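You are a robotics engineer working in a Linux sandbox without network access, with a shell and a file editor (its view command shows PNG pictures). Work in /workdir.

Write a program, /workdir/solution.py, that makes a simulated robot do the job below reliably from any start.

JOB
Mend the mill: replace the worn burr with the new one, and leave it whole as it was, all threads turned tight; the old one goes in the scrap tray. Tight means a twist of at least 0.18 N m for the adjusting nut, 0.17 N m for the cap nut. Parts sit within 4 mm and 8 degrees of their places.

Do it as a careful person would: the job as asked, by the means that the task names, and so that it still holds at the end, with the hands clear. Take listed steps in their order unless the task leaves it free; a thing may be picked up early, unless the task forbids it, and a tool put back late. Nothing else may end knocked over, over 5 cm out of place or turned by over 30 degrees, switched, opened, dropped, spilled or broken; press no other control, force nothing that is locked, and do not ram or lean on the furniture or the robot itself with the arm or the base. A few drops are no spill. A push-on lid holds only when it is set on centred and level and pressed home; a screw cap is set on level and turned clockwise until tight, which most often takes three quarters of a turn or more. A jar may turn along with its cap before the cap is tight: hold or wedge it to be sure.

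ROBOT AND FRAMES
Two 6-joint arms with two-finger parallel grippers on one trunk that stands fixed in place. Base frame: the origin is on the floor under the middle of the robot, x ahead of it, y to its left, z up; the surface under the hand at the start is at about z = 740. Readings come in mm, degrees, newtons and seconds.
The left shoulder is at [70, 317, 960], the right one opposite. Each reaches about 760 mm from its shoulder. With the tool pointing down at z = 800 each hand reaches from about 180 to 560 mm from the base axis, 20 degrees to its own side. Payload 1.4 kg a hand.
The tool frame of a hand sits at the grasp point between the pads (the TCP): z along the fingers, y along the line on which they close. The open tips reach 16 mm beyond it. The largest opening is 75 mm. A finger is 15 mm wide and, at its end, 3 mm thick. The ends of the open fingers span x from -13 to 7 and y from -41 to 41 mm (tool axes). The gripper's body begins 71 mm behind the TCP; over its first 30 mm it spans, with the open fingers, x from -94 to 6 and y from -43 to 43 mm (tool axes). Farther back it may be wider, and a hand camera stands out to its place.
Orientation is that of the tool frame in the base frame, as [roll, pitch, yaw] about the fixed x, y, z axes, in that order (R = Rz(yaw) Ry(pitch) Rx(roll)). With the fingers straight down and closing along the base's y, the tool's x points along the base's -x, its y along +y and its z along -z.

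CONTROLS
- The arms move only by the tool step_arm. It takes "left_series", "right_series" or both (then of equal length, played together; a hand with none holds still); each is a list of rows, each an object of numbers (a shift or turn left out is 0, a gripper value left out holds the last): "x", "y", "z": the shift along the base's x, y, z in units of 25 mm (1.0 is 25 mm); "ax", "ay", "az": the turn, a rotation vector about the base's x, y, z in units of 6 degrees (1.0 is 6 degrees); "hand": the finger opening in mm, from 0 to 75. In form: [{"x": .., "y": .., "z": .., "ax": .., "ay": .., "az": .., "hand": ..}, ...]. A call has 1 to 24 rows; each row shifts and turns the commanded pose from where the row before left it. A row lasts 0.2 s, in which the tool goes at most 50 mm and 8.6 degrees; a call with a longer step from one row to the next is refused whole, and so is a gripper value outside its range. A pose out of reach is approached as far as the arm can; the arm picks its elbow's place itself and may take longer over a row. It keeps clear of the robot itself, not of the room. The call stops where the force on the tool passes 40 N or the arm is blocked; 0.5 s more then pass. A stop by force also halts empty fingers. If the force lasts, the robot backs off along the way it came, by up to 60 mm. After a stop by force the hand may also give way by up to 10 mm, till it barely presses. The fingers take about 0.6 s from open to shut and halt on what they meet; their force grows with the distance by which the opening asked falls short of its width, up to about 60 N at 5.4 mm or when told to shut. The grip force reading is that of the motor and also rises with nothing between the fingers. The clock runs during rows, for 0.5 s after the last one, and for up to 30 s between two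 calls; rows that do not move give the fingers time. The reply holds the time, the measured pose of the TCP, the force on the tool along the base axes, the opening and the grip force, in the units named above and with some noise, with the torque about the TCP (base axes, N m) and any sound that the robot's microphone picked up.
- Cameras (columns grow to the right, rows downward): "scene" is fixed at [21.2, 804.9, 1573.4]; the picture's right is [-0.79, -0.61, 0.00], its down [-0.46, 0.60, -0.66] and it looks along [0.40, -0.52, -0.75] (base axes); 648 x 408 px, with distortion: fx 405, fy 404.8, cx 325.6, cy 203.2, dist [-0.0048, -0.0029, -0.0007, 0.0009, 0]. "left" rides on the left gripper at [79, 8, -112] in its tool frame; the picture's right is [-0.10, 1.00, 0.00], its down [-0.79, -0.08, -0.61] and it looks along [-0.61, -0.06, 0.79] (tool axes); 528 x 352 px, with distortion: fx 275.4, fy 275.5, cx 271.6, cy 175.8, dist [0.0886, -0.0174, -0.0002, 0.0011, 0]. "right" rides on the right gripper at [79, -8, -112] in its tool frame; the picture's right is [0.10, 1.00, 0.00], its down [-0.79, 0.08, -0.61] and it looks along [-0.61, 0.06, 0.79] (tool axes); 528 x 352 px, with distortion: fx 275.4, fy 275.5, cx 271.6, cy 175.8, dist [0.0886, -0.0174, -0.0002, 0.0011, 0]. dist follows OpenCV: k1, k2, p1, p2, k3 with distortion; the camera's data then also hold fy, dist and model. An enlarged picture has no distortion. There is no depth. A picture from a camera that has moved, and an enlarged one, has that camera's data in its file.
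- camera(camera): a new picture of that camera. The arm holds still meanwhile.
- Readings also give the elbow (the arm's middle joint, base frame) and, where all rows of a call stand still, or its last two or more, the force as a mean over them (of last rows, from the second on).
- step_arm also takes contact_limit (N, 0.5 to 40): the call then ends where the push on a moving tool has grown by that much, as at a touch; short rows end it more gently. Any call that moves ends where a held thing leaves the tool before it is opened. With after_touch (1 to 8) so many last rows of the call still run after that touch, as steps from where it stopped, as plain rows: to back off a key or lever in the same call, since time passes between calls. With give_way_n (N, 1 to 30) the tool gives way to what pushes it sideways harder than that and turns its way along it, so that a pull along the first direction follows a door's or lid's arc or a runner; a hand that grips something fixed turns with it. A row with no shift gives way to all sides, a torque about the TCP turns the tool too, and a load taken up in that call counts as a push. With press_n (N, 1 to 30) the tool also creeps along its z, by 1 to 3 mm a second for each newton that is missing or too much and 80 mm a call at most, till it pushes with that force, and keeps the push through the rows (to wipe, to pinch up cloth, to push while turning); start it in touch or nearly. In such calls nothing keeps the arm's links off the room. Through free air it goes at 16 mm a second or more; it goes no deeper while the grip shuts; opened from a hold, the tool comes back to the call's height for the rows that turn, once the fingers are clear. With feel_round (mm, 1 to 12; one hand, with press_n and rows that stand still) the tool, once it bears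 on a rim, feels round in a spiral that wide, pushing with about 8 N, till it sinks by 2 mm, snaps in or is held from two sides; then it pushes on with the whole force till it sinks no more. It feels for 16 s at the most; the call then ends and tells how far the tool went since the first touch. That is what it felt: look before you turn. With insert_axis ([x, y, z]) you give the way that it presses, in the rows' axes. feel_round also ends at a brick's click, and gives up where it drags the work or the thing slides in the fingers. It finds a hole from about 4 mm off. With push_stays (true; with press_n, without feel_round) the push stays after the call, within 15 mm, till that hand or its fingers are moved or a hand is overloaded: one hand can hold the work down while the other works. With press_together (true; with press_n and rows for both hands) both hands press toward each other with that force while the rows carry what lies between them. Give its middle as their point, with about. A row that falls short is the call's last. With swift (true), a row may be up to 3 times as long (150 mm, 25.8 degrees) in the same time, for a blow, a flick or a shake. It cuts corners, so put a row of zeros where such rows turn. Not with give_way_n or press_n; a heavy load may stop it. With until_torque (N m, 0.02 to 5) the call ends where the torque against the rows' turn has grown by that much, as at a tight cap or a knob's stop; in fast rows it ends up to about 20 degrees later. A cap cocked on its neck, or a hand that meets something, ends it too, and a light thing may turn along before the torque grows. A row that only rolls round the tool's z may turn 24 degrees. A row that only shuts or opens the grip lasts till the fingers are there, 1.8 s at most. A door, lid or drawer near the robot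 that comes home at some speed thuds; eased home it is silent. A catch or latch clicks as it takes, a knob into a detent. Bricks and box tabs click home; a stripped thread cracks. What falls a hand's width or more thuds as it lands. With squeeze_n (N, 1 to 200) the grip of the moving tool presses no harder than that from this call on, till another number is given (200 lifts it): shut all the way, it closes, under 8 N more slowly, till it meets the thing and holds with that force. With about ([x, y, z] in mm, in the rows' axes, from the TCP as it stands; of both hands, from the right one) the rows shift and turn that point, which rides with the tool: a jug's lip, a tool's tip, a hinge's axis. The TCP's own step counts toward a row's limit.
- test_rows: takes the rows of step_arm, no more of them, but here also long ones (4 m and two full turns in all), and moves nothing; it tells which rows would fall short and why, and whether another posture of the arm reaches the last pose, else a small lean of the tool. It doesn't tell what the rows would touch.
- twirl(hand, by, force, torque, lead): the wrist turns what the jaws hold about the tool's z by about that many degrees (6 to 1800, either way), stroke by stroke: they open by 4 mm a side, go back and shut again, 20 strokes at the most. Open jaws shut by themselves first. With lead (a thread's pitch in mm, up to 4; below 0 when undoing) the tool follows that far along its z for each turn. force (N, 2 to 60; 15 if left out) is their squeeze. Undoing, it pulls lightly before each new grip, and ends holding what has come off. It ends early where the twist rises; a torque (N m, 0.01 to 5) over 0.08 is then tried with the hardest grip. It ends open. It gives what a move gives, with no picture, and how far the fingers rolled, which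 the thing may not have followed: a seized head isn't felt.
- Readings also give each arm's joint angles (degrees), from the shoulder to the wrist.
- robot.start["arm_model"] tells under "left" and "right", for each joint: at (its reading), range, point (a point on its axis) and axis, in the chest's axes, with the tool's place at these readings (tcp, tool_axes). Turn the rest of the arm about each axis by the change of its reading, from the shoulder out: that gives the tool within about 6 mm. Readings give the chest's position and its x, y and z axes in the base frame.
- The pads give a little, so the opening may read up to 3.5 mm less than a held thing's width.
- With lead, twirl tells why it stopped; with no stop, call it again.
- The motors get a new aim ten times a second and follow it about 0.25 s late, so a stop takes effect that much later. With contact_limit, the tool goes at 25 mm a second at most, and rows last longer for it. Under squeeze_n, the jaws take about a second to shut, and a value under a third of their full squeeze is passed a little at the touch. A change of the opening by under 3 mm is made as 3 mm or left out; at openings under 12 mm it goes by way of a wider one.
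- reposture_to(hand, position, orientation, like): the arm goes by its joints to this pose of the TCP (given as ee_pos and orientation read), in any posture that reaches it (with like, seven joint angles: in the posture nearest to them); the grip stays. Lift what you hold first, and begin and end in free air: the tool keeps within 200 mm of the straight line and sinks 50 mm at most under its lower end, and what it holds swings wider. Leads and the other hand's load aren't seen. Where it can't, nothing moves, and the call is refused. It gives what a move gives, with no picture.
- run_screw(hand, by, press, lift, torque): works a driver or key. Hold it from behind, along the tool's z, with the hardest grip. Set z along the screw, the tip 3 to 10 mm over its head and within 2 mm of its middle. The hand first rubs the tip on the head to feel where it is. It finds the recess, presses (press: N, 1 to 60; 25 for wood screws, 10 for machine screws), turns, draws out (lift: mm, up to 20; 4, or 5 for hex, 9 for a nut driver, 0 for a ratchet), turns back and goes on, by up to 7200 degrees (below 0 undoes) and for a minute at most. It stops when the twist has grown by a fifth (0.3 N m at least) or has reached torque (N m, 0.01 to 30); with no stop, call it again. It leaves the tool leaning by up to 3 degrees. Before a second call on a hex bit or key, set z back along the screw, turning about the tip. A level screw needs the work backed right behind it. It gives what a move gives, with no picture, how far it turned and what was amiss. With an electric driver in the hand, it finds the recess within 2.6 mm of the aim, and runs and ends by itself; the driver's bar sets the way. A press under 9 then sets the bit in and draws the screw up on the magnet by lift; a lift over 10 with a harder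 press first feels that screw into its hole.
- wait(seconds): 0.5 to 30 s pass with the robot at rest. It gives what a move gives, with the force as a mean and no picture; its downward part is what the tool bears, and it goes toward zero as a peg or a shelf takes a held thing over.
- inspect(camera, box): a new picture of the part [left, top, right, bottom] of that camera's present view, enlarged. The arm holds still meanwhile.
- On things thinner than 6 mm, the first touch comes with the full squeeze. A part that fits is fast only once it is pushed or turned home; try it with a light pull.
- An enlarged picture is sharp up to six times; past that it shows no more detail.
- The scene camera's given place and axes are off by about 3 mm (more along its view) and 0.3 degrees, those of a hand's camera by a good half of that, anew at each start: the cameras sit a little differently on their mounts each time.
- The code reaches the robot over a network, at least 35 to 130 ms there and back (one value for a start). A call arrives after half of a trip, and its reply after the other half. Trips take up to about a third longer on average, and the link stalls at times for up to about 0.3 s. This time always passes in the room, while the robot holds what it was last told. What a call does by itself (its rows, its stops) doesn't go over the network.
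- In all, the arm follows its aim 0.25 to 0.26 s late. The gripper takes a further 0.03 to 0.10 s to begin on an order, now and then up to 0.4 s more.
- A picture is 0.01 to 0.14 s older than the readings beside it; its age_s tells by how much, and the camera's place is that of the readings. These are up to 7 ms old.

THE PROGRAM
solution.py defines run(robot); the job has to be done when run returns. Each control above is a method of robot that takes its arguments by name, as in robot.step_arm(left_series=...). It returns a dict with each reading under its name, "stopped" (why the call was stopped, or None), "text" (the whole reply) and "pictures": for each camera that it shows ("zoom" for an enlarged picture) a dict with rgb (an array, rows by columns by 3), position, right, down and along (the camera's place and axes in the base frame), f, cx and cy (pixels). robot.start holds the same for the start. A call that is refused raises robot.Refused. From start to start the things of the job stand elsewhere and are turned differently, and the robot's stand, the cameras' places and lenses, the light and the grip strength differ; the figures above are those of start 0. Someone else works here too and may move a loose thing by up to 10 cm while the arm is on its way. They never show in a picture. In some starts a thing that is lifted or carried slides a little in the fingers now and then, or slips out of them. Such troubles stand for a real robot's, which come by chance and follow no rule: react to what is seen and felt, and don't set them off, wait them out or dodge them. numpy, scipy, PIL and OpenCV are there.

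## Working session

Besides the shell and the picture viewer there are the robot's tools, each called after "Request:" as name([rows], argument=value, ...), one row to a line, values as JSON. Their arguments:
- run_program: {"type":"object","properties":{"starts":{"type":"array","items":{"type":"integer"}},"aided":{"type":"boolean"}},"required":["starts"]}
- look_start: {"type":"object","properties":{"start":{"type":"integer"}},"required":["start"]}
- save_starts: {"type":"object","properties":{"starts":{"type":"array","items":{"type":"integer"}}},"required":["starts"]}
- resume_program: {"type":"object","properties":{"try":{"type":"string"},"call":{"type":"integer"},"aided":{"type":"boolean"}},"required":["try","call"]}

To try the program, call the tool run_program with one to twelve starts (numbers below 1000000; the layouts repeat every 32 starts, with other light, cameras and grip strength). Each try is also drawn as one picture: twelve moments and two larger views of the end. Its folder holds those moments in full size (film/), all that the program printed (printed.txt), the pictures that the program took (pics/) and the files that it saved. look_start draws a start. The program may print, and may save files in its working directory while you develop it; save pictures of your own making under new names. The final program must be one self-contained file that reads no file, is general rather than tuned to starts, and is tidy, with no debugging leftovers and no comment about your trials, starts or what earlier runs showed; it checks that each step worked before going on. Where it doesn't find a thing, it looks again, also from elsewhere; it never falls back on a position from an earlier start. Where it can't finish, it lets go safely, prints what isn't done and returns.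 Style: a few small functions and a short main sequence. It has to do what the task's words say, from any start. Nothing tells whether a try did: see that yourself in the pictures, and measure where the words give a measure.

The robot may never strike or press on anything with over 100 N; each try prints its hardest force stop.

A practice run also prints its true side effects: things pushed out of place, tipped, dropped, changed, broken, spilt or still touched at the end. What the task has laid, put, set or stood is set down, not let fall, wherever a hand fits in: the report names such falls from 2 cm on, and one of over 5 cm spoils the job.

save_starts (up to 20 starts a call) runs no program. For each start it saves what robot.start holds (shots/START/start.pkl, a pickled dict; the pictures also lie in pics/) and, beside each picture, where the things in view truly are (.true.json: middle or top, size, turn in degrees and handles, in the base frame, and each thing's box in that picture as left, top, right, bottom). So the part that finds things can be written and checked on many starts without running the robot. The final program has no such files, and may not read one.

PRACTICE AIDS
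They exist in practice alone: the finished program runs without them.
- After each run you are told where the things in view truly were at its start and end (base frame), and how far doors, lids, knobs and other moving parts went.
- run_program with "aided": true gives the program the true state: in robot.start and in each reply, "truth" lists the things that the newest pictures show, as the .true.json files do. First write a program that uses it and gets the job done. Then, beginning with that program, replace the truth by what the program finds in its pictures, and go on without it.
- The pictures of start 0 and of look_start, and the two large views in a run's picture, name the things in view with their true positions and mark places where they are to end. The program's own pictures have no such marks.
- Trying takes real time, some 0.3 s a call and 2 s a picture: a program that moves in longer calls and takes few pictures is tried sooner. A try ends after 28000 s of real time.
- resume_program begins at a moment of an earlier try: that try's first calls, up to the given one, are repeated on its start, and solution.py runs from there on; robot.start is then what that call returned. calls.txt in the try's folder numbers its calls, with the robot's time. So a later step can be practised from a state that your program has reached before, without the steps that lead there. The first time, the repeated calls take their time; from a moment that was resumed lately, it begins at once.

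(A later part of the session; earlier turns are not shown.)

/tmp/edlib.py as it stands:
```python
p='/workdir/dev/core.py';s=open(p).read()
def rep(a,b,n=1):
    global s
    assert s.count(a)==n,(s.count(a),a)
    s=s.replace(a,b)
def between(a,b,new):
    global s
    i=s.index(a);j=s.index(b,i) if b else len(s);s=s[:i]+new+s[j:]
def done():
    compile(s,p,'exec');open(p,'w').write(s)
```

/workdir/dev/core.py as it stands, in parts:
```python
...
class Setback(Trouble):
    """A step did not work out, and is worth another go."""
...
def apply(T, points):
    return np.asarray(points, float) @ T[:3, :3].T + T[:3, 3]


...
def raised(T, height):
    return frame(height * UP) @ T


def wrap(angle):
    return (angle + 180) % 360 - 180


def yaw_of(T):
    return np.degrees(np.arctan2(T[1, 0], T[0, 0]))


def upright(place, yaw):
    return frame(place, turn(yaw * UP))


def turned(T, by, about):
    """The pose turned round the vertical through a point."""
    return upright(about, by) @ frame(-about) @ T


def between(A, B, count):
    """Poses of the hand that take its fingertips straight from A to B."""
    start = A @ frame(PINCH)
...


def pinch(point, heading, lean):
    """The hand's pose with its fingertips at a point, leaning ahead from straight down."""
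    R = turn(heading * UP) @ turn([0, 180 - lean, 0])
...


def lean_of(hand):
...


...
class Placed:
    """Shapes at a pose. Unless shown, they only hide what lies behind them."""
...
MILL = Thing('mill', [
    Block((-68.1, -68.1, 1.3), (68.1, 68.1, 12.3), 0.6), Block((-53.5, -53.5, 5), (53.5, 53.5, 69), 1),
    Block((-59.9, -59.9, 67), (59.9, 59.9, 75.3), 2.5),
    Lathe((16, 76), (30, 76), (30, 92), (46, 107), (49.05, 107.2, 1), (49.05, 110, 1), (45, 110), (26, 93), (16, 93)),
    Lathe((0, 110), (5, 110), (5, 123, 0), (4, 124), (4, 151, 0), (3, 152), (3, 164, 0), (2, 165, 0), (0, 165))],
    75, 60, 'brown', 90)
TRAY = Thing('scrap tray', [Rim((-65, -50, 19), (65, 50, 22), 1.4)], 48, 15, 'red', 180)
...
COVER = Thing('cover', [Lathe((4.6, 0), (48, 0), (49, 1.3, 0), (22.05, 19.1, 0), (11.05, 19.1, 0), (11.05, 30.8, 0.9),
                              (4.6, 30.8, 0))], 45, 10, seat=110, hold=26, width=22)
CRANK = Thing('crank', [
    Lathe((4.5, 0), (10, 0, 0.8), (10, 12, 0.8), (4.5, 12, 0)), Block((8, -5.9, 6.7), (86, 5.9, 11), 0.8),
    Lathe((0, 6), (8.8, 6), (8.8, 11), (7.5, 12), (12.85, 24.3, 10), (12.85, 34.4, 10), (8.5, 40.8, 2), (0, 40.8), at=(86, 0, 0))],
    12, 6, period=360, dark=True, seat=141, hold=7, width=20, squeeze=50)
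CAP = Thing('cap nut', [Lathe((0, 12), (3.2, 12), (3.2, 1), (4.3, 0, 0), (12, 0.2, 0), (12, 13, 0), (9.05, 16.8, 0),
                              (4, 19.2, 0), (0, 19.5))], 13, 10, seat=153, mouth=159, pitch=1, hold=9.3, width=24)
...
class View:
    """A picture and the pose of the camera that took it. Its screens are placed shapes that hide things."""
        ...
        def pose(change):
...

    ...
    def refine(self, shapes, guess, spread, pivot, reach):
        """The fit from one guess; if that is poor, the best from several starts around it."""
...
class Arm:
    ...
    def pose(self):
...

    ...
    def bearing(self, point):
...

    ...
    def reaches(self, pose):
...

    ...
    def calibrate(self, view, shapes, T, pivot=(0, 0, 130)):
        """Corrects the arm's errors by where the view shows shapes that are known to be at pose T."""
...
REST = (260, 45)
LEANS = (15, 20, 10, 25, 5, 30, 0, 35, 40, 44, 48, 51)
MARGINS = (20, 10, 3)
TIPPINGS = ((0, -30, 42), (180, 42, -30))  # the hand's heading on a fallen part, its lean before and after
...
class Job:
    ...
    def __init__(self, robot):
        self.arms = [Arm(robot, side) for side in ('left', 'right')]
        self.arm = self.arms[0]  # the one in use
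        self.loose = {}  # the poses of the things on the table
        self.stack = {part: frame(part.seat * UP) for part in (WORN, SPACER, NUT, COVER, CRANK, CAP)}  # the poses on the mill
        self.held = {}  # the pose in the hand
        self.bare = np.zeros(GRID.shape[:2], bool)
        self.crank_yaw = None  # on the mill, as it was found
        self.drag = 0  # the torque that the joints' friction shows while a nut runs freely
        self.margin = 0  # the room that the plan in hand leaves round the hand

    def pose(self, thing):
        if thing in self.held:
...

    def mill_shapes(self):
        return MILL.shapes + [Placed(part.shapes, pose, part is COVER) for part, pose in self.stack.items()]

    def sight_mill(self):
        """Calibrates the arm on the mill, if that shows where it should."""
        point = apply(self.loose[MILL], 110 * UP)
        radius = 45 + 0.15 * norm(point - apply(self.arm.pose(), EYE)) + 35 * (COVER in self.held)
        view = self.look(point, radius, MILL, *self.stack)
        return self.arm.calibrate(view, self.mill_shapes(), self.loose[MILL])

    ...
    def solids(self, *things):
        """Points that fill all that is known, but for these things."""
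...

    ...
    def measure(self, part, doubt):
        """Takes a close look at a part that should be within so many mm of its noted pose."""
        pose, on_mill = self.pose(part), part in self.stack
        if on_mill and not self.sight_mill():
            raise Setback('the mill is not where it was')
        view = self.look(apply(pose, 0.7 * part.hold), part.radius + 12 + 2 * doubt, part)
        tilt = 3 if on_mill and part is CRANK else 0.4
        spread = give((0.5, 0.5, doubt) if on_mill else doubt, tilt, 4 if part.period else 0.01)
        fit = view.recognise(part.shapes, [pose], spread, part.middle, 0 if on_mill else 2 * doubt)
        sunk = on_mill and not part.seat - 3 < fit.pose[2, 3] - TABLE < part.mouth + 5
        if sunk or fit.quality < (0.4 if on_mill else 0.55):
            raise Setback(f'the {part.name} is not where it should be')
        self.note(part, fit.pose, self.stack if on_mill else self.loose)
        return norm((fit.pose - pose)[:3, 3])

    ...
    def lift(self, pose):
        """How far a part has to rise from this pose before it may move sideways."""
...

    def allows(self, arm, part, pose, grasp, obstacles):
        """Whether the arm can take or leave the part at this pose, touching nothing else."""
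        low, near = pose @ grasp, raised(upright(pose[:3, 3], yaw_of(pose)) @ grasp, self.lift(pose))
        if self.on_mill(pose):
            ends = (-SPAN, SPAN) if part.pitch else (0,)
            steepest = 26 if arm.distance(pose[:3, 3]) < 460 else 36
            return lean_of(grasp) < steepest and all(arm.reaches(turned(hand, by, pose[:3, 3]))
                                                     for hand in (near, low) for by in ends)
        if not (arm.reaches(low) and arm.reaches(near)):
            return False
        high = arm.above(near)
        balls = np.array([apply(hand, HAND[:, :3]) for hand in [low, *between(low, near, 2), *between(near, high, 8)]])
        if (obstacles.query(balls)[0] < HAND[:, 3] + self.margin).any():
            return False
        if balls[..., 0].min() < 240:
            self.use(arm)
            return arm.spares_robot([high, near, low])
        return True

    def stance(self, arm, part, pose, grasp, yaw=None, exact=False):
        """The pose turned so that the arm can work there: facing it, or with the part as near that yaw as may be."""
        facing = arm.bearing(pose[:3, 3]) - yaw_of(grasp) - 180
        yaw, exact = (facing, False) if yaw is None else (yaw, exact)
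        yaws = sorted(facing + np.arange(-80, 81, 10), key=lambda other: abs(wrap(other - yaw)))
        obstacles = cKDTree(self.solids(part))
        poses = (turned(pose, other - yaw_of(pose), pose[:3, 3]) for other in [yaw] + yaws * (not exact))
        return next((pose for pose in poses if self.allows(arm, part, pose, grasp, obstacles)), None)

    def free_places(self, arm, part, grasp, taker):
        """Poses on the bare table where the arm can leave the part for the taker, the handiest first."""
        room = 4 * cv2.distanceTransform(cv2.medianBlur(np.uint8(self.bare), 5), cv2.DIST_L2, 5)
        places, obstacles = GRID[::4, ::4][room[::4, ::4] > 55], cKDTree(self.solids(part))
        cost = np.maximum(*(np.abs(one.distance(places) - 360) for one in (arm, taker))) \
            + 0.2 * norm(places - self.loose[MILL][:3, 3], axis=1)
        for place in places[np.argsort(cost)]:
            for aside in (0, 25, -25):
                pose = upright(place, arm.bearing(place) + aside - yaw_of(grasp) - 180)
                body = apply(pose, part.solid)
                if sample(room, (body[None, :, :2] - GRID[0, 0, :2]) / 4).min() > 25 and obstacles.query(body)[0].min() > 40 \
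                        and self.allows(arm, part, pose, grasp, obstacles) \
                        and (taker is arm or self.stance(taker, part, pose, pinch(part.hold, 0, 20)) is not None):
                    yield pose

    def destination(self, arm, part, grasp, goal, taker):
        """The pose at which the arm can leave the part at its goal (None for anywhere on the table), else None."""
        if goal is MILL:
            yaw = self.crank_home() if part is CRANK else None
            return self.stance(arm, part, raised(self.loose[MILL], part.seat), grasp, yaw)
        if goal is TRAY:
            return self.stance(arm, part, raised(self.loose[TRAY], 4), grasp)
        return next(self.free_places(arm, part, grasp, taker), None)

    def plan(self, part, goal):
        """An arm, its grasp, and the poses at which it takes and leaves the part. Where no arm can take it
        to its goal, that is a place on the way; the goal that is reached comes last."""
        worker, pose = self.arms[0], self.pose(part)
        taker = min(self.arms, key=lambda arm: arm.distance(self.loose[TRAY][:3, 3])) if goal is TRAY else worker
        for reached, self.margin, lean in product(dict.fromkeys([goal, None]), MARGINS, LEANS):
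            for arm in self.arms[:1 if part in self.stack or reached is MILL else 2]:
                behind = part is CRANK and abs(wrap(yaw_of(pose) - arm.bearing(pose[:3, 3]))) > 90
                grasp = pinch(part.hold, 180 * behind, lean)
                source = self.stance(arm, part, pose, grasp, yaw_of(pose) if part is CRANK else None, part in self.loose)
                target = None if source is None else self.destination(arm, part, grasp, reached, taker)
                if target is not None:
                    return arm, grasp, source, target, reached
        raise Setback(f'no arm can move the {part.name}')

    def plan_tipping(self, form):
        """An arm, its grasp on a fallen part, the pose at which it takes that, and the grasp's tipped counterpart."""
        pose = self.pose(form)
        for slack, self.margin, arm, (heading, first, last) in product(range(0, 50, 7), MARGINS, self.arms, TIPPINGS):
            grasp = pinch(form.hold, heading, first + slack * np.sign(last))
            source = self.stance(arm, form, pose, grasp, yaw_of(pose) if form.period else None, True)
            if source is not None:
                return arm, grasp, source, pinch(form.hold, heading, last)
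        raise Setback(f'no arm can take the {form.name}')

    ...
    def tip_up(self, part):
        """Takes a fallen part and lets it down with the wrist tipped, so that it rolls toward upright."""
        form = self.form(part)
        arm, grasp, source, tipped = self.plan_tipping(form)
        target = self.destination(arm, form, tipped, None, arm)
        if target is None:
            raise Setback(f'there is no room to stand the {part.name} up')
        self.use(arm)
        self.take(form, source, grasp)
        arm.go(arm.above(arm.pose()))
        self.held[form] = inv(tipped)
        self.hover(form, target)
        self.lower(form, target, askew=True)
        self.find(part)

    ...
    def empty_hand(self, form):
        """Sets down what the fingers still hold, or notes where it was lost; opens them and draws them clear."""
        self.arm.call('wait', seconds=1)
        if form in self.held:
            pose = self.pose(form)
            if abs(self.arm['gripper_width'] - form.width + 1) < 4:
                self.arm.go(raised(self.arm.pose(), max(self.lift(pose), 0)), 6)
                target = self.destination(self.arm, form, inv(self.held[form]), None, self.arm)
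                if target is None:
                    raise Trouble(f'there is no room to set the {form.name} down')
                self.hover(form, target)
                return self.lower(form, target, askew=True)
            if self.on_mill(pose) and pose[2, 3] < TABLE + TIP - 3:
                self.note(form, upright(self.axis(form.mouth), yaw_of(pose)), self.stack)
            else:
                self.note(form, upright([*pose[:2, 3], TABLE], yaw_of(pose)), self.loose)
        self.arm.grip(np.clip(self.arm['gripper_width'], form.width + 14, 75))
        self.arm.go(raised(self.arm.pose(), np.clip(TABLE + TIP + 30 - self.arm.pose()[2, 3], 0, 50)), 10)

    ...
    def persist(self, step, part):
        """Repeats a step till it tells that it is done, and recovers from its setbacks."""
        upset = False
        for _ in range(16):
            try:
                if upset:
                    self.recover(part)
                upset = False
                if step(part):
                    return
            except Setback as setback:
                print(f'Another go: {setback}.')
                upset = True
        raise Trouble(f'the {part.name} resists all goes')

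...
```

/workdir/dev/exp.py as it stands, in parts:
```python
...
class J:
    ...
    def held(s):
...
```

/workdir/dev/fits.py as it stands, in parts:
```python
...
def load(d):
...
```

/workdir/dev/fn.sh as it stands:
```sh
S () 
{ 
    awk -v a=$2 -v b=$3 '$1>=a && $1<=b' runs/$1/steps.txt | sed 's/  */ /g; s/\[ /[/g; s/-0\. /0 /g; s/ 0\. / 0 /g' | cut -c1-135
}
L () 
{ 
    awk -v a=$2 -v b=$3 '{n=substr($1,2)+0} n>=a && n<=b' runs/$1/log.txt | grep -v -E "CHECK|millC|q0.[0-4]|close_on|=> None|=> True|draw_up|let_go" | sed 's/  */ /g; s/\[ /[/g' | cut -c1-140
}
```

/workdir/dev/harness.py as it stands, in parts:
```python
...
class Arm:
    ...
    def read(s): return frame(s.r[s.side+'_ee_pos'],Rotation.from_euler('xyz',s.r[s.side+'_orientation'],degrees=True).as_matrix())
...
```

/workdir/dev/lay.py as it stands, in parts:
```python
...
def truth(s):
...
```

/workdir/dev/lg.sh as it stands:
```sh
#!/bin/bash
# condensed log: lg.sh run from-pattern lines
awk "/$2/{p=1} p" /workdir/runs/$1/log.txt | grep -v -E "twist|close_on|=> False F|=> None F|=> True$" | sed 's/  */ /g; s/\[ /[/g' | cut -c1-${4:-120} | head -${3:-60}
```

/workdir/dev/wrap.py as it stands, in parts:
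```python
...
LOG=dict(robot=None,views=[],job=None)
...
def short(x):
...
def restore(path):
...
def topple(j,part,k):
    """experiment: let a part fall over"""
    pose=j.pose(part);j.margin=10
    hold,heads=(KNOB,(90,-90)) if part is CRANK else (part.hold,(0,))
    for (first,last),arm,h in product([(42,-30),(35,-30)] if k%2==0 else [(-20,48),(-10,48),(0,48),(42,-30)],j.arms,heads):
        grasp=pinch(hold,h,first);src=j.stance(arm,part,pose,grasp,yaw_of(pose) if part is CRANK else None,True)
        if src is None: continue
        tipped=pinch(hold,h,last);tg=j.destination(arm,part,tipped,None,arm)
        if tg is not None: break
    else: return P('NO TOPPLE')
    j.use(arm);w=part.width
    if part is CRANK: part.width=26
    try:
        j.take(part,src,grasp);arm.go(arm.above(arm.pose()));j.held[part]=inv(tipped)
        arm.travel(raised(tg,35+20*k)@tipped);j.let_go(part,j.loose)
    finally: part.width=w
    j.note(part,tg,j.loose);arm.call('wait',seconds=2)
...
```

View /tmp/m.png

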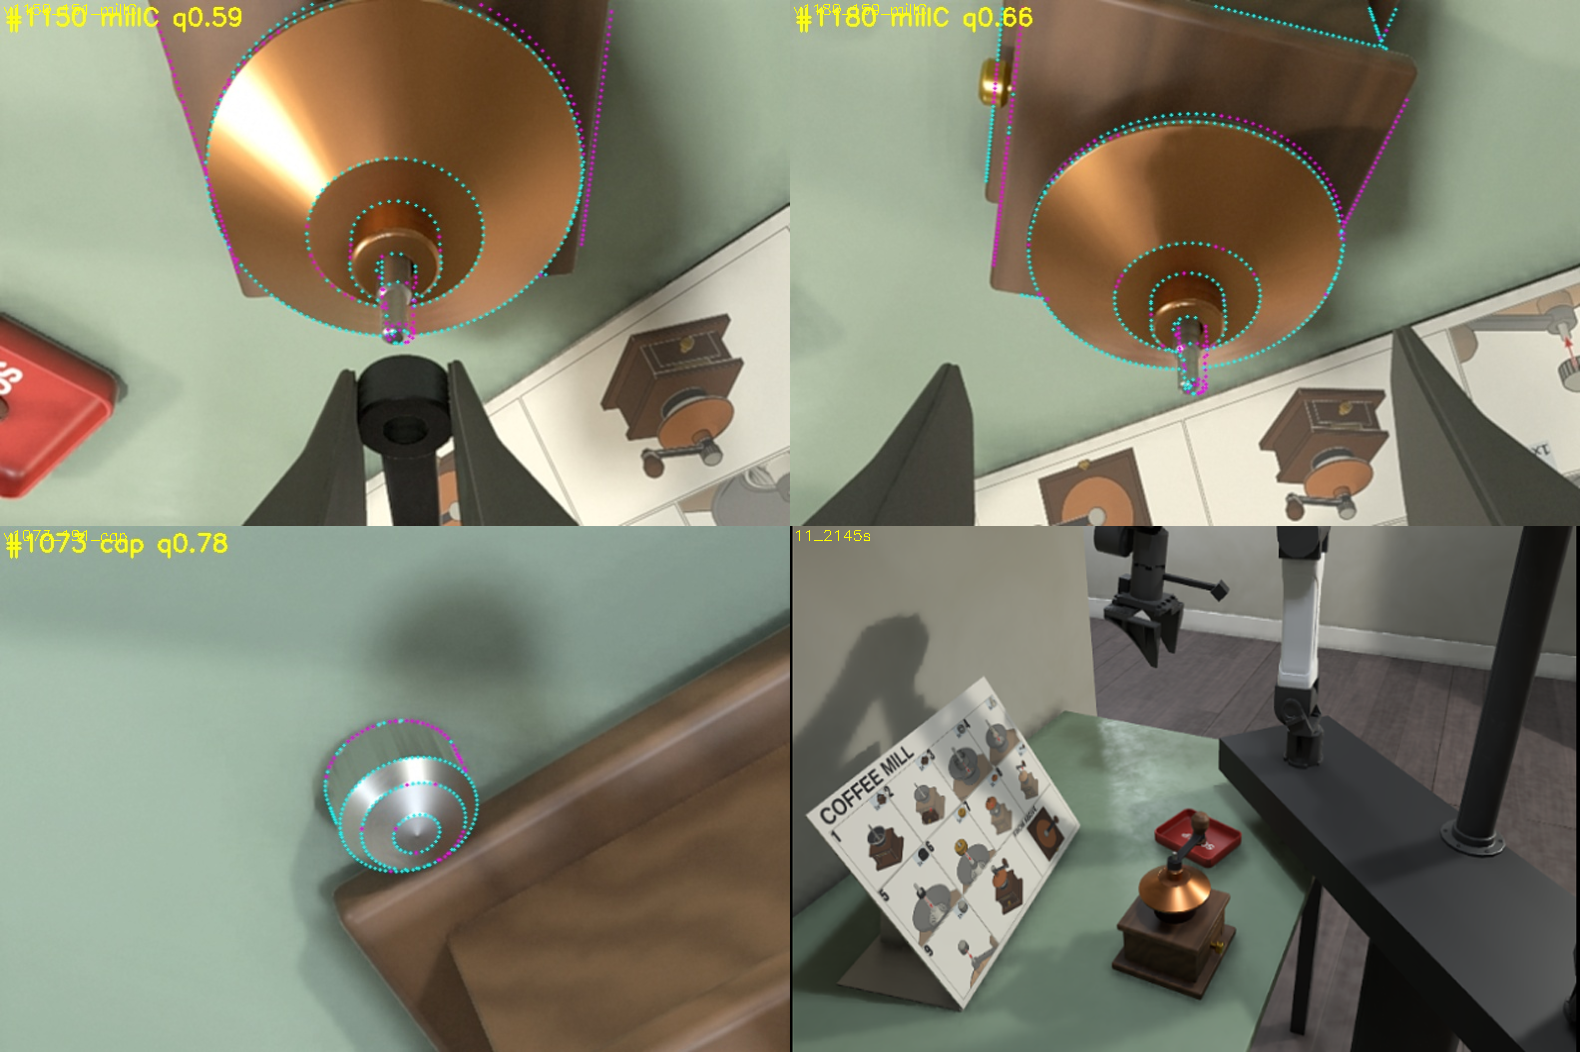

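```bash
cd /workdir; . dev/fn.sh; S 036_start84 1044 1058; cat > /tmp/t1.py <<'EOF'
import sys,os;sys.path.insert(0,'/workdir/dev');os.chdir('/tmp')
from wrap import *
import wrap as W
class R:
    n=0;all=0;t=0;truth={}
    def test_rows(s,**k): return {}
LOG['robot']=R()
j=restore('/workdir/runs/036_start84/ck1087.pkl')
print(LOG['robot'].truth.get('cap nut'))
for t,p in j.loose.items(): print(t.name,p[:3,3],yaw_of(p))
print(apply(inv(j.loose[MILL]),j.loose[CAP][:3,3]))
print(j.arms[0].range,j.arms[0].side)
j.use=lambda a:None
ob=cKDTree(j.solids(CAP));pose=j.pose(CAP)
for m in(3,0,-3):
  j.margin=m
  for arm in j.arms:
    arm.spares_robot=lambda p:True
    f=arm.bearing(pose[:3,3])
    for lean in(-30,-20,-10,0,10,20,30,40,50):
        g=pinch(CAP.hold,0,lean)
        ok=[a for a in range(-180,180,10) if j.allows(arm,CAP,upright(pose[:3,3],f+a),g,ob)]
        if ok: print(m,arm.side,round(f),lean,ok)
EOF
python3 /tmp/t1.py
```

```text
1044 1481 r 4 [1.3 1.5 -20.3 0 0.3 0.1] -> [393.2 -244.5 758.2] [179.4 10.5 -171.5] [-1.2 -0.4 1.6] [-0.03 0.03 -0.03] 36.9
1046 1482 r 1 [0.4 0.5 -0.4 0.1 -0.2 -0.2] -> [393.9 -244.1 756.9] [179.4 10.3 -171.6] [-1.1 -1.2 0.6] [-0.03 0.01 0 ] 36.9
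1047 1483 r 1 [-0.2 0 0.6 0.1 -0.3 0 ] -> [395.2 -242.9 756.9] [179.2 10.7 -171.5] [3.3 0.2 -0.7] [-0.02 0.03 0.04] 36.9
1048 1484 r 1 [-1.2 -0.9 0.6 -0.1 0 -0.2] -> [390.9 -244. 754.6] [179.2 10.3 -171.9] [1.4 0.6 -0.4] [0.01 0 0.06] 36.9
1049 1485 r 1 [2.2 0 2.4 -0.1 -0.3 0.2] -> [391.5 -243.7 755.5] [179.3 10.2 -171.8] [0.2 -0.4 -0.6] [-0.01 0.01 0.03] 36.9
1050 1486 r 1 [1.7 -0.3 1.7 0 -0.4 0.1] -> [393.9 -243.3 757.3] [179.3 10.8 -171.7] [-1.3 -1.2 -2.7] [0. -0.02 0.02] 36.9
1051 1487 r 1 [-0.2 -0.6 0.3 0 0.1 0 ] -> [394.3 -244.6 757.8] [179.3 10.9 -171.8] [0.6 0.1 -0.1] [-0.02 -0.05 -0.02] 36.9
1052 1487 r 1 [-0.5 0.4 -0.1 -0.1 0.2 0.1] -> [394.4 -244.3 758.1] [179.4 10.9 -171.5] [-0.7 0.7 -0.5] [0.05 -0.01 -0.02] 36.9
1053 1489 r 1 [0. 0 0. 0 0. 0.] -> [393.9 -244.2 758.4] [179.5 10.7 -171.6] [1.1 -0.1 1.3] [0.04 0.03 0.01] 22.8
1054 1491 r 7 [-0.3 -0.1 39.7 0.3 -0.5 0 ] -> [394. -245.1 797.8] [179.2 11.3 -171.7] [0.7 1.2 0.4] [-0.08 0.05 -0.06] 0.6
1056 1494 r 1 [0. 0 0. 0 0. 0.] -> [393.9 -244.9 797.8] [179.2 11.2 -171.6] [0.1 0 -0.9] [-0.04 -0.02 -0.02] 37.6
1057 1496 r 6 [-0.1 0 49.9 0 0 0 ] -> [392.6 -245.1 843.9] [179.2 10.8 -171.6] [1.3 0.2 -3.3] [-0.01 -0.05 0.01] 37.6
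1058 1498 r 4 [-0.3 0 130.3 0 0 0 ] -> [391.4 -246.1 973.9] [179.3 10.8 -171.6] [-3.3 -0.5 -3.4] [0.04 -0.06 0.03] 37.6
{'name': 'cap nut', 'centre': [368.0, -168.0, 750.0], 'size': [24.0, 24.0, 20.0], 'yaw': 28.0, 'tilt': 0, 'foot_top_z': [740.0, 759.0]}
mill [390.97 -71.41 740.  ] 43.258387784813074
scrap tray [ 258.81 -298.84  740.  ] 116.43228080633928
worn burr [ 254.71 -299.4   745.55] -2.2163552803049713
cap nut [ 362.38 -163.45  740.  ] 0.0008333083078660664
[-83.9  -47.44   0.  ]
[[-148.  173.]
 [ -88.  118.]
 [   2.  175.]
 [ -88.   88.]
 [   2.  178.]
 [-118.  118.]] right
0 right 21 -30 [-130, -120]
0 left -57 -30 [-120]
-3 right 21 -30 [-130, -120, -110]
-3 right 21 -20 [-120]
-3 right 21 40 [60, 70]
-3 right 21 50 [70]
-3 left -57 -30 [-120]
```

```bash
cd /workdir; cat > /tmp/t2.py <<'EOF'
import sys,pickle,glob;sys.path.insert(0,'/workdir/dev')
import core,numpy as np,collections
from core import *
def gen(run):
    f=open(f'/workdir/runs/{run}/fits.pkl','rb')
    while True:
        try: yield pickle.load(f)
        except EOFError: return
for run in ['036_start93','036_start114','036_start94','036_start88']:
  k=0
  for kind,nm,n,pic,pose,screens,shapes,a,kw,f,truth in gen(run):
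    if nm!='mill' or kind!='refine' or not any(getattr(s,'shown',0) for s in shapes) or n<900: continue
    k+=1
    if k>14: break
    v=View(pic);v.pose=pose;v.screens=screens
    sh=[Placed(s.shapes,s.pose) if isinstance(s,Placed) else s for s in shapes]
    g=v.refine(sh,*a,**kw)
    print(run,n,'with q%.2f n%d'%(f[1],f[2]),'without q%.2f n%d'%(g.quality,g.count),(g.change-f[3]).round(1))
EOF
python3 /tmp/t2.py; dev/lg.sh 036_start114 "CHECKPOINT.*fit adjusting" 16 140; echo; grep -B22 -m1 "recover" runs/036_start94/log.txt | sed 's/  */ /g' | cut -c1-130;  echo; grep -B14 -m1 "recover" runs/036_start71/log.txt | sed 's/  */ /g' | cut -c1-130
```

```text
036_start93 1127 with q0.82 n289 without q0.84 n129 [-0.4 -0.4 -0.4  0.  -0.2 -0.1]
036_start93 1150 with q0.59 n243 without q0.71 n141 [-1.3 -1.2 -1.  -0.  -0.1 -0.2]
036_start93 1173 with q0.64 n305 without q0.75 n211 [ 1.6 -4.8 -1.6  1.8  0.7  0.7]
036_start93 1180 with q0.66 n333 without q0.67 n193 [-0.3 -1.9  0.2  1.7  0.2  0.9]
036_start93 1202 with q0.59 n255 without q0.65 n124 [-0.4 -1.4  0.9 -0.3  0.  -0. ]
036_start93 1225 with q0.65 n305 without q0.78 n217 [ 1.8 -5.  -2.   1.7  0.7  0.7]
036_start93 1232 with q0.68 n333 without q0.72 n222 [ 0.9 -5.3 -0.6  0.4  0.3  0.1]
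036_start93 1239 with q0.67 n333 without q0.66 n189 [-0.5 -1.8  0.3  1.7  0.1  0.9]
036_start93 1264 with q0.56 n234 without q0.73 n148 [-1.2 -1.1 -0.9 -0.  -0.  -0.2]
036_start93 1287 with q0.69 n368 without q0.66 n208 [ 1.3 -5.5 -2.5  1.4  0.5 -0.4]
036_start93 1295 with q0.66 n335 without q0.68 n191 [-0.3 -1.9  0.2  1.7  0.2  1. ]
036_start93 1319 with q0.57 n246 without q0.66 n139 [-1.3 -1.9 -1.1 -0.1 -0.1 -0.2]
036_start93 1342 with q0.71 n375 without q0.67 n211 [ 1.3 -5.4 -2.4  1.4  0.5 -0.2]
036_start93 1350 with q0.75 n169 without q0.78 n146 [-0.4 -5.4  0.2 -0.5 -0.1 -0.3]
036_start114 1003 with q0.89 n314 without q0.82 n132 [ 0.3  0.7  0.3  0.1  0.1 -0. ]
036_start114 1026 with q0.91 n329 without q0.78 n121 [-0.9  0.2  0.1 -0.1 -0.  -0. ]
036_start114 1030 with q0.92 n318 without q0.79 n115 [-1.   0.3  0.1 -0.1  0.1 -0.1]
036_start114 1043 with q0.92 n288 without q0.79 n112 [-0.9  0.1  0.  -0.  -0.  -0.1]
036_start114 1048 with q0.88 n374 without q0.76 n189 [-0.4 -1.5  0.1  2.2 -0.4 -0.5]
036_start114 1070 with q0.85 n213 without q0.80 n78 [ 0.1  0.3  0.2 -0.   0.   0. ]
036_start114 1074 with q0.85 n200 without q0.81 n67 [ 0.5 -0.1 -0.4  0.1  0.   0.3]
036_start114 1109 with q0.88 n203 without q0.78 n63 [ 0.1 -0.   0.1  0.1  0.1  0.1]
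036_start114 1149 with q0.78 n184 without q0.68 n57 [ 0.2 -0.2 -0.2  0.1  0.   0.2]
036_start114 1184 with q0.79 n191 without q0.65 n57 [ 0.1 -0.2 -0.   0.1  0.1  0.1]
036_start114 1219 with q0.88 n332 without q0.83 n177 [-0.5 -1.5  0.   1.9 -0.5 -0.2]
036_start114 1224 with q0.86 n202 without q0.82 n78 [-0.  -0.4  0.4 -0.1 -0.  -0.1]
036_start114 1230 with q0.82 n234 without q0.82 n101 [ 0.  -0.9  0.2 -0.1  0.  -0. ]
036_start114 1243 with q0.88 n329 without q0.80 n166 [-0.7 -1.4  0.1  1.4 -0.6 -0. ]
036_start94 1066 with q0.80 n296 without q0.73 n123 [-0.4  0.3 -0.1  0.1 -0.1  0. ]
036_start94 1090 with q0.79 n305 without q0.73 n133 [-0.2  0.1  0.   0.1 -0.1 -0.1]
036_start94 1098 with q0.80 n293 without q0.66 n107 [-0.  -1.1  0.1 -0.2 -0.  -0. ]
036_start94 1117 with q0.81 n261 without q0.79 n120 [-0.2  0.2  0.1  0.1 -0.1 -0.1]
036_start94 1122 with q0.87 n403 without q0.70 n189 [ 0.9 -2.4 -0.7 -0.9  0.4 -0.2]
036_start94 1146 with q0.79 n264 without q0.72 n113 [ 0.2  0.1 -0.4 -0.   0.   0.1]
036_start94 1151 with q0.80 n253 without q0.71 n100 [ 0.3  0.  -0.4 -0.   0.   0.1]
036_start94 1192 with q0.82 n281 without q0.78 n121 [ 1.7 -0.  -0.3 -0.  -0.2  0.2]
036_start94 1232 with q0.82 n279 without q0.82 n127 [ 1.7  0.  -0.4 -0.  -0.1  0.2]
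036_start94 1276 with q0.84 n283 without q0.80 n122 [ 2.   0.  -0.4 -0.  -0.2  0.3]
036_start94 1330 with q0.86 n376 without q0.71 n178 [ 0.9 -2.  -0.4  1.3  0.5  0.5]
036_start94 1335 with q0.82 n249 without q0.73 n94 [-0.3 -0.  -0.2  0.1 -0.2 -0.1]
036_start94 1338 with q0.84 n294 without q0.69 n109 [ 0.5 -1.   0.4 -0.3  0.2  0.2]
036_start94 1355 with q0.83 n232 without q0.79 n84 [-0.5  0.3  0.2  0.1 -0.1 -0.2]
036_start88 1071 with q0.80 n287 without q0.75 n111 [ 0.1 -0.2 -0.6 -0.   0.   0. ]
036_start88 1096 with q0.83 n315 without q0.85 n145 [-0.5 -0.4  0.2  0.1 -0.2 -0.2]
036_start88 1105 with q0.83 n301 without q0.84 n122 [-0.6 -0.4  0.2  0.1 -0.2 -0.3]
036_start88 1125 with q0.87 n289 without q0.86 n128 [-0.6 -0.3  0.3  0.2 -0.3 -0.3]
036_start88 1130 with q0.75 n350 without q0.76 n204 [ 2.6 -2.6 -3.  -0.   0.8 -0.8]
036_start88 1159 with q0.85 n259 without q0.82 n115 [ 0.5 -0.1  0.2  0.  -0.1 -0.1]
036_start88 1162 with q0.84 n242 without q0.81 n107 [ 0.5  0.   0.2 -0.  -0.  -0. ]
036_start88 1206 with q0.83 n262 without q0.82 n115 [ 0.5  0.   0.3 -0.  -0.1 -0.1]
036_start88 1254 with q0.83 n241 without q0.83 n104 [ 0.6 -0.1  0.2  0.  -0.1 -0.1]
036_start88 1296 with q0.82 n259 without q0.80 n114 [ 0.6  0.   0.3 -0.  -0.  -0. ]
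036_start88 1335 with q0.74 n326 without q0.81 n197 [ 2.6 -2.7 -2.8  0.2  0.8 -0.7]
036_start88 1340 with q0.92 n223 without q0.89 n72 [ 0.1 -0.1 -0.3 -0.   0.   0. ]
036_start88 1348 with q0.78 n272 without q0.78 n123 [ 0.2 -0.1  0.8 -0.3  0.3  0.1]
036_start88 1373 with q0.90 n243 without q0.84 n84 [ 0.2 -0.  -0.3 -0.   0.1 -0. ]
#703 t982 CHECKPOINT 705 fit adjusting nut
#703 t982 carry adjusting nut mill
#703 t982 plan adjusting nut mill
#703 t982 => (left, [-3.6 0. 17.8]y180t15, [263.9 19.5 741.8]y-54t1, [356.8 220.3 853. ]y-17t0, mill)
#703 t982 take adjusting nut [263.9 19.5 741.8]y-54t1 [-3.6 0. 17.8]y180t15
#707 t988 see nut q0.97 [-1.3 -1.3 -1.4 -0.1 -0.1 0. ] n 165
#716 t996 see nut q0.94 [0.4 0.4 0.3 -0. -0. -0. ] n 227
#724 t1004 draw_up adjusting nut
#726 t1006 see nut q0.20 [0.8 0.3 -0.8 0.4 0.4 0. ] n 244
#726 t1006 see nut q0.28 [8.2 3.1 1.4 -5.5 -18. 0. ] n 213
#726 t1006 put_on adjusting nut [356.8 220.3 853. ]y-17t0
#731 t1013 see millC q0.85 [2.4 0.3 -0.2 0. -0.3 0.1] n 188
#732 t1013 see nut q0.23 [0.4 -0. -0.3 0.4 -0.5 0. ] n 243
#732 t1013 see nut q0.32 [-1. 0.2 1.7 -1. 3.1 -0. ] n 243
#732 t1013 CHECKPOINT 735 recover adjusting nut
#732 t1013 recover adjusting nut

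#258 t394 see cap q0.80 [ 0. 0. 0.4 0.1 -0.2 0. ] n 275
#258 t394 see cap q0.80 [ 0. 0. 0.4 0.1 -0.2 0. ] n 275
#259 t396 slide cap nut [312. 52. 740.]y-44t0 -5 -30 13
#266 t404 => (-3.15, 15.18) F [-1.7 1.7 11. ] [ 0.04 0. -0.05] w 22.8
#267 t405 let_go cap nut {}
#270 t407 see cap q0.83 [-0.9 0.3 1.1 0.1 0.2 0. ] n 306
#270 t407 => True
#270 t407 CHECKPOINT 271 remove crank
#270 t407 carry crank None
#270 t407 plan crank None
#270 t407 => (left, [-3.6 0. 18.5]y180t15, [458.6 82.1 882.5]y-54t10, [408. 228. 740.]y14t0, None)
#270 t407 take crank [458.6 82.1 882.5]y-54t10 [-3.6 0. 18.5]y180t15
#270 t407 swing_crank -53.70 6
#270 t407 crank_error -53.70
#274 t411 see millC q0.84 [ 2.3 1.7 -0. 0.2 -0.2 0.5] n 458
#275 t411 see crank q0.91 [ 0.6 0.1 -0.4 0.1 -0.1 -0. ] n 124
#275 t411 => -7.13
#279 t417 see millC q0.00 [0. 0. 0. 0. 0. 0.] n 0
#287 t428 crank_error -53.70
#291 t431 see millC q0.85 [ 0.8 1.4 0.9 0.1 -0.1 0.4] n 458
#292 t431 see crank q0.91 [-0. 1.4 -0.4 -1.2 0.7 7.9] n 119
#292 t431 => -1.77
#294 t436 CHECKPOINT 295 recover crank

#316 t454 see crank q0.98 [ 0.5 0.4 -0.9 0. 0.2 -0.1] n 254
#316 t454 => True
#316 t454 CHECKPOINT 316 remove cover
#316 t454 carry cover None
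#316 t454 plan cover None
#316 t454 => (left, [-3.6 0. 37.5]y180t15, [382.6 72.9 850. ]y-35t0, [424. 372. 740.]y15t0, None)
#316 t454 take cover [382.6 72.9 850. ]y-35t0 [-3.6 0. 37.5]y180t15
#320 t460 see millC q0.86 [ 0.2 -0.4 -0.4 -0. -0. -0. ] n 323
#323 t463 see millC q0.85 [-0. 1. 0.2 -0. -0.1 0.2] n 415
#324 t463 see cover q0.92 [-0. -0. -0. -0. -0.1 0. ] n 352
#330 t468 close_on cover 30
#331 t470 => None F [-2.6 1.1 0.2] [-0.01 -0.01 0.02] w 20.8
#331 t470 draw_up cover
#331 t470 slide cover [382.4 73. 850.1]y-35t0 6 10
#333 t472 CHECKPOINT 333 recover cover
```

```bash
cd /workdir; cat > /tmp/e5.py <<'EOF'
exec(open('/tmp/edlib.py').read())
rep("LEANS = (15, 20, 10, 25, 5, 30, 0, 35, 40, 44, 48, 51)\nMARGINS = (20, 10, 3)",
    "LEANS = (15, 20, 10, 25, 5, 30, 0, 35, 40, 44, 48, 51, -10, -20, -30)\nMARGINS = (20, 10, 3, 0, -3, -6)  # round the balls that enclose the hand")
rep('''    def mill_shapes(self):
        return MILL.shapes + [Placed(part.shapes, pose, part is COVER) for part, pose in self.stack.items()]

    def sight_mill(self):
        """Calibrates the arm on the mill, if that shows where it should."""
''','''    def mill_shapes(self, with_cover=True):
        return MILL.shapes + [Placed(part.shapes, pose, with_cover and part is COVER) for part, pose in self.stack.items()]

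    def sight_mill(self, with_cover=True):
        """Calibrates the arm on the mill, if that shows where it should. The cover, which has some play
        on the shaft, counts as a landmark either in the first or in the second attempt."""
''')
rep("        return self.arm.calibrate(view, self.mill_shapes(), self.loose[MILL])",
    "        return any(self.arm.calibrate(view, self.mill_shapes(shown), self.loose[MILL]) for shown in (with_cover, not with_cover))")
rep("if on_mill and not self.sight_mill():","if on_mill and not self.sight_mill(part is not COVER):")
rep("""        self.margin = 0  # the room that the plan in hand leaves round the hand
""","""        self.margin = 0  # the room that the plan in hand leaves round the hand
        self.variant = 0  # changes with each setback, so that the next go differs a little
""")
rep("""            return lean_of(grasp) < steepest and all(arm.reaches(turned(hand, by, pose[:3, 3]))
                                                     for hand in (near, low) for by in ends)
        if not (arm.reaches(low) and arm.reaches(near)):""","""            return -1 < lean_of(grasp) < steepest and all(arm.reaches(turned(hand, by, pose[:3, 3])) for by in ends
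                                                          for hand in (near, low, raised(low, self.lift(pose))))
        if not (arm.reaches(low) and arm.reaches(near)):""")
rep("""        facing = arm.bearing(pose[:3, 3]) - yaw_of(grasp) - 180
        yaw, exact = (facing, False) if yaw is None else (yaw, exact)
        yaws = sorted(facing + np.arange(-80, 81, 10), key""","""        facing, sweep = arm.bearing(pose[:3, 3]) - yaw_of(grasp) - 180, 80 if self.margin > 0 else 140
        yaw, exact = (facing + (0, 20, -20)[self.variant], False) if yaw is None else (yaw, exact)
        yaws = sorted(facing + np.arange(-sweep, sweep + 1, 10), key""")
rep("product(dict.fromkeys([goal, None]), MARGINS, LEANS):","product(dict.fromkeys([goal, None]), MARGINS, LEANS[self.variant:] + LEANS[:self.variant]):")
rep("""        upset = False
        for _ in range(16):""","""        upset, self.variant = False, 0
        for _ in range(16):""")
rep("""                upset = True
""","""                upset, self.variant = True, (self.variant + 1) % 3
""")
done()
EOF
python3 /tmp/e5.py; sed -n '/def plan(self/,/def plan_tipping/p' dev/core.py
```

```text
    def plan(self, part, goal):
        """An arm, its grasp, and the poses at which it takes and leaves the part. Where no arm can take it
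        to its goal, that is a place on the way; the goal that is reached comes last."""
        worker, pose = self.arms[0], self.pose(part)
        taker = min(self.arms, key=lambda arm: arm.distance(self.loose[TRAY][:3, 3])) if goal is TRAY else worker
        for reached, self.margin, lean in product(dict.fromkeys([goal, None]), MARGINS, LEANS[self.variant:] + LEANS[:self.variant]):
            for arm in self.arms[:1 if part in self.stack or reached is MILL else 2]:
                behind = part is CRANK and abs(wrap(yaw_of(pose) - arm.bearing(pose[:3, 3]))) > 90
                grasp = pinch(part.hold, 180 * behind, lean)
                source = self.stance(arm, part, pose, grasp, yaw_of(pose) if part is CRANK else None, part in self.loose)
                target = None if source is None else self.destination(arm, part, grasp, reached, taker)
                if target is not None:
                    return arm, grasp, source, target, reached
        raise Setback(f'no arm can move the {part.name}')

    def plan_tipping(self, form):
```

```bash
cd /workdir; cat > /tmp/e6.py <<'EOF'
exec(open('/tmp/edlib.py').read())
rep("MARGINS = (20, 10, 3, 0, -3, -6)  # round the balls that enclose the hand","ROOMY, TIGHT = (20, 10, 3), (0, -3, -6)  # margins round the balls that enclose the hand")
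rep("        self.margin = 0  # the room that the plan in hand leaves round the hand\n","")
rep("def allows(self, arm, part, pose, grasp, obstacles):","def allows(self, arm, part, pose, grasp, obstacles, margin):")
rep("HAND[:, 3] + self.margin","HAND[:, 3] + margin")
rep("def stance(self, arm, part, pose, grasp, yaw=None, exact=False):","def stance(self, arm, part, pose, grasp, margin, yaw=None, exact=False):")
rep("80 if self.margin > 0 else 140","80 if margin in ROOMY else 140")
rep("if self.allows(arm, part, pose, grasp, obstacles)), None)","if self.allows(arm, part, pose, grasp, obstacles, margin)), None)")
rep("def free_places(self, arm, part, grasp, taker):","def free_places(self, arm, part, grasp, taker, margin):")
rep("and self.allows(arm, part, pose, grasp, obstacles) \\","and self.allows(arm, part, pose, grasp, obstacles, margin) \\")
rep("pinch(part.hold, 0, 20)) is not None","pinch(part.hold, 0, 20), margin) is not None")
rep("def destination(self, arm, part, grasp, goal, taker):","def destination(self, arm, part, grasp, goal=None, taker=None, margin=10):")
rep("part.seat), grasp, yaw)","part.seat), grasp, margin, yaw)")
rep("raised(self.loose[TRAY], 4), grasp)","raised(self.loose[TRAY], 4), grasp, margin)")
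rep("self.free_places(arm, part, grasp, taker), None)","self.free_places(arm, part, grasp, taker or arm, margin), None)")
between("        for reached, self.margin, lean in product(","        raise Setback(f'no arm can move","""        ways = [(reached, margin) for margins in (ROOMY, TIGHT) for reached in dict.fromkeys([goal, None]) for margin in margins]
        for (reached, margin), lean in product(ways, LEANS[self.variant:] + LEANS[:self.variant]):
            for arm in self.arms[:1 if part in self.stack or reached is MILL else 2]:
                behind = part is CRANK and abs(wrap(yaw_of(pose) - arm.bearing(pose[:3, 3]))) > 90
                grasp = pinch(part.hold, 180 * behind, lean)
                source = self.stance(arm, part, pose, grasp, margin, yaw_of(pose) if part.period else None, part in self.loose)
                target = None if source is None else self.destination(arm, part, grasp, reached, taker, max(margin, 3))
                if target is not None:
                    return arm, grasp, source, target, reached
""")
rep("for slack, self.margin, arm, (heading, first, last) in product(range(0, 50, 7), MARGINS, self.arms, TIPPINGS):",
    "ways = [(slack, margin) for margins in (ROOMY, TIGHT) for slack in range(0, 50, 7) for margin in margins]\n        for (slack, margin), arm, (heading, first, last) in product(ways, self.arms, TIPPINGS):")
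rep("self.stance(arm, form, pose, grasp, yaw_of(pose)","self.stance(arm, form, pose, grasp, margin, yaw_of(pose)")
rep("self.destination(arm, form, tipped, None, arm)","self.destination(arm, form, tipped)")
rep("self.destination(self.arm, form, inv(self.held[form]), None, self.arm)","self.destination(self.arm, form, inv(self.held[form]))")
done()
EOF
python3 /tmp/e6.py; grep -n "margin" dev/core.py | grep -v "self.half\|swollen"; sed -i 's/j.margin=10//; s/j.stance(arm,part,pose,grasp,/j.stance(arm,part,pose,grasp,10,/' dev/wrap.py; sed -i 's/pose=j.pose(part);$/pose=j.pose(part)/' dev/wrap.py
cat > /tmp/t1.py <<'EOF'
import sys,os;sys.path.insert(0,'/workdir/dev');os.chdir('/tmp')
from wrap import *
import wrap as W
class R:
    n=0;all=0;t=0;truth={}
    def test_rows(s,**k): return {}
LOG['robot']=R()
j=restore('/workdir/runs/036_start84/ck1087.pkl');j.variant=0
j.use=lambda a:None
for arm in j.arms: arm.spares_robot=lambda p:True
t=time.time();r=j.plan(CAP,MILL);print(short(r),lean_of(r[1]),time.time()-t)
EOF
python3 /tmp/t1.py
```

```text
180:    def __init__(self, opening, margin=0.8):
629:ROOMY, TIGHT = (20, 10, 3), (0, -3, -6)  # margins round the balls that enclose the hand
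859:    def allows(self, arm, part, pose, grasp, obstacles, margin):
871:        if (obstacles.query(balls)[0] < HAND[:, 3] + margin).any():
878:    def stance(self, arm, part, pose, grasp, margin, yaw=None, exact=False):
880:        facing, sweep = arm.bearing(pose[:3, 3]) - yaw_of(grasp) - 180, 80 if margin in ROOMY else 140
885:        return next((pose for pose in poses if self.allows(arm, part, pose, grasp, obstacles, margin)), None)
887:    def free_places(self, arm, part, grasp, taker, margin):
898:                        and self.allows(arm, part, pose, grasp, obstacles, margin) \
899:                        and (taker is arm or self.stance(taker, part, pose, pinch(part.hold, 0, 20), margin) is not None):
902:    def destination(self, arm, part, grasp, goal=None, taker=None, margin=10):
906:            return self.stance(arm, part, raised(self.loose[MILL], part.seat), grasp, margin, yaw)
908:            return self.stance(arm, part, raised(self.loose[TRAY], 4), grasp, margin)
909:        return next(self.free_places(arm, part, grasp, taker or arm, margin), None)
916:        ways = [(reached, margin) for margins in (ROOMY, TIGHT) for reached in dict.fromkeys([goal, None]) for margin in margins]
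917:        for (reached, margin), lean in product(ways, LEANS[self.variant:] + LEANS[:self.variant]):
921:                source = self.stance(arm, part, pose, grasp, margin, yaw_of(pose) if part.period else None, part in self.loose)
922:                target = None if source is None else self.destination(arm, part, grasp, reached, taker, max(margin, 3))
930:        ways = [(slack, margin) for margins in (ROOMY, TIGHT) for slack in range(0, 50, 7) for margin in margins]
931:        for (slack, margin), arm, (heading, first, last) in product(ways, self.arms, TIPPINGS):
933:            source = self.stance(arm, form, pose, grasp, margin, yaw_of(pose) if form.period else None, True)
(right, [ 5.6  0.  19.9]y180t30, [ 362.4 -163.5  740. ]y-99t0, [ 360. -236.  740.]y-16t0, None) -30.00000000000001 20.16508150100708
```

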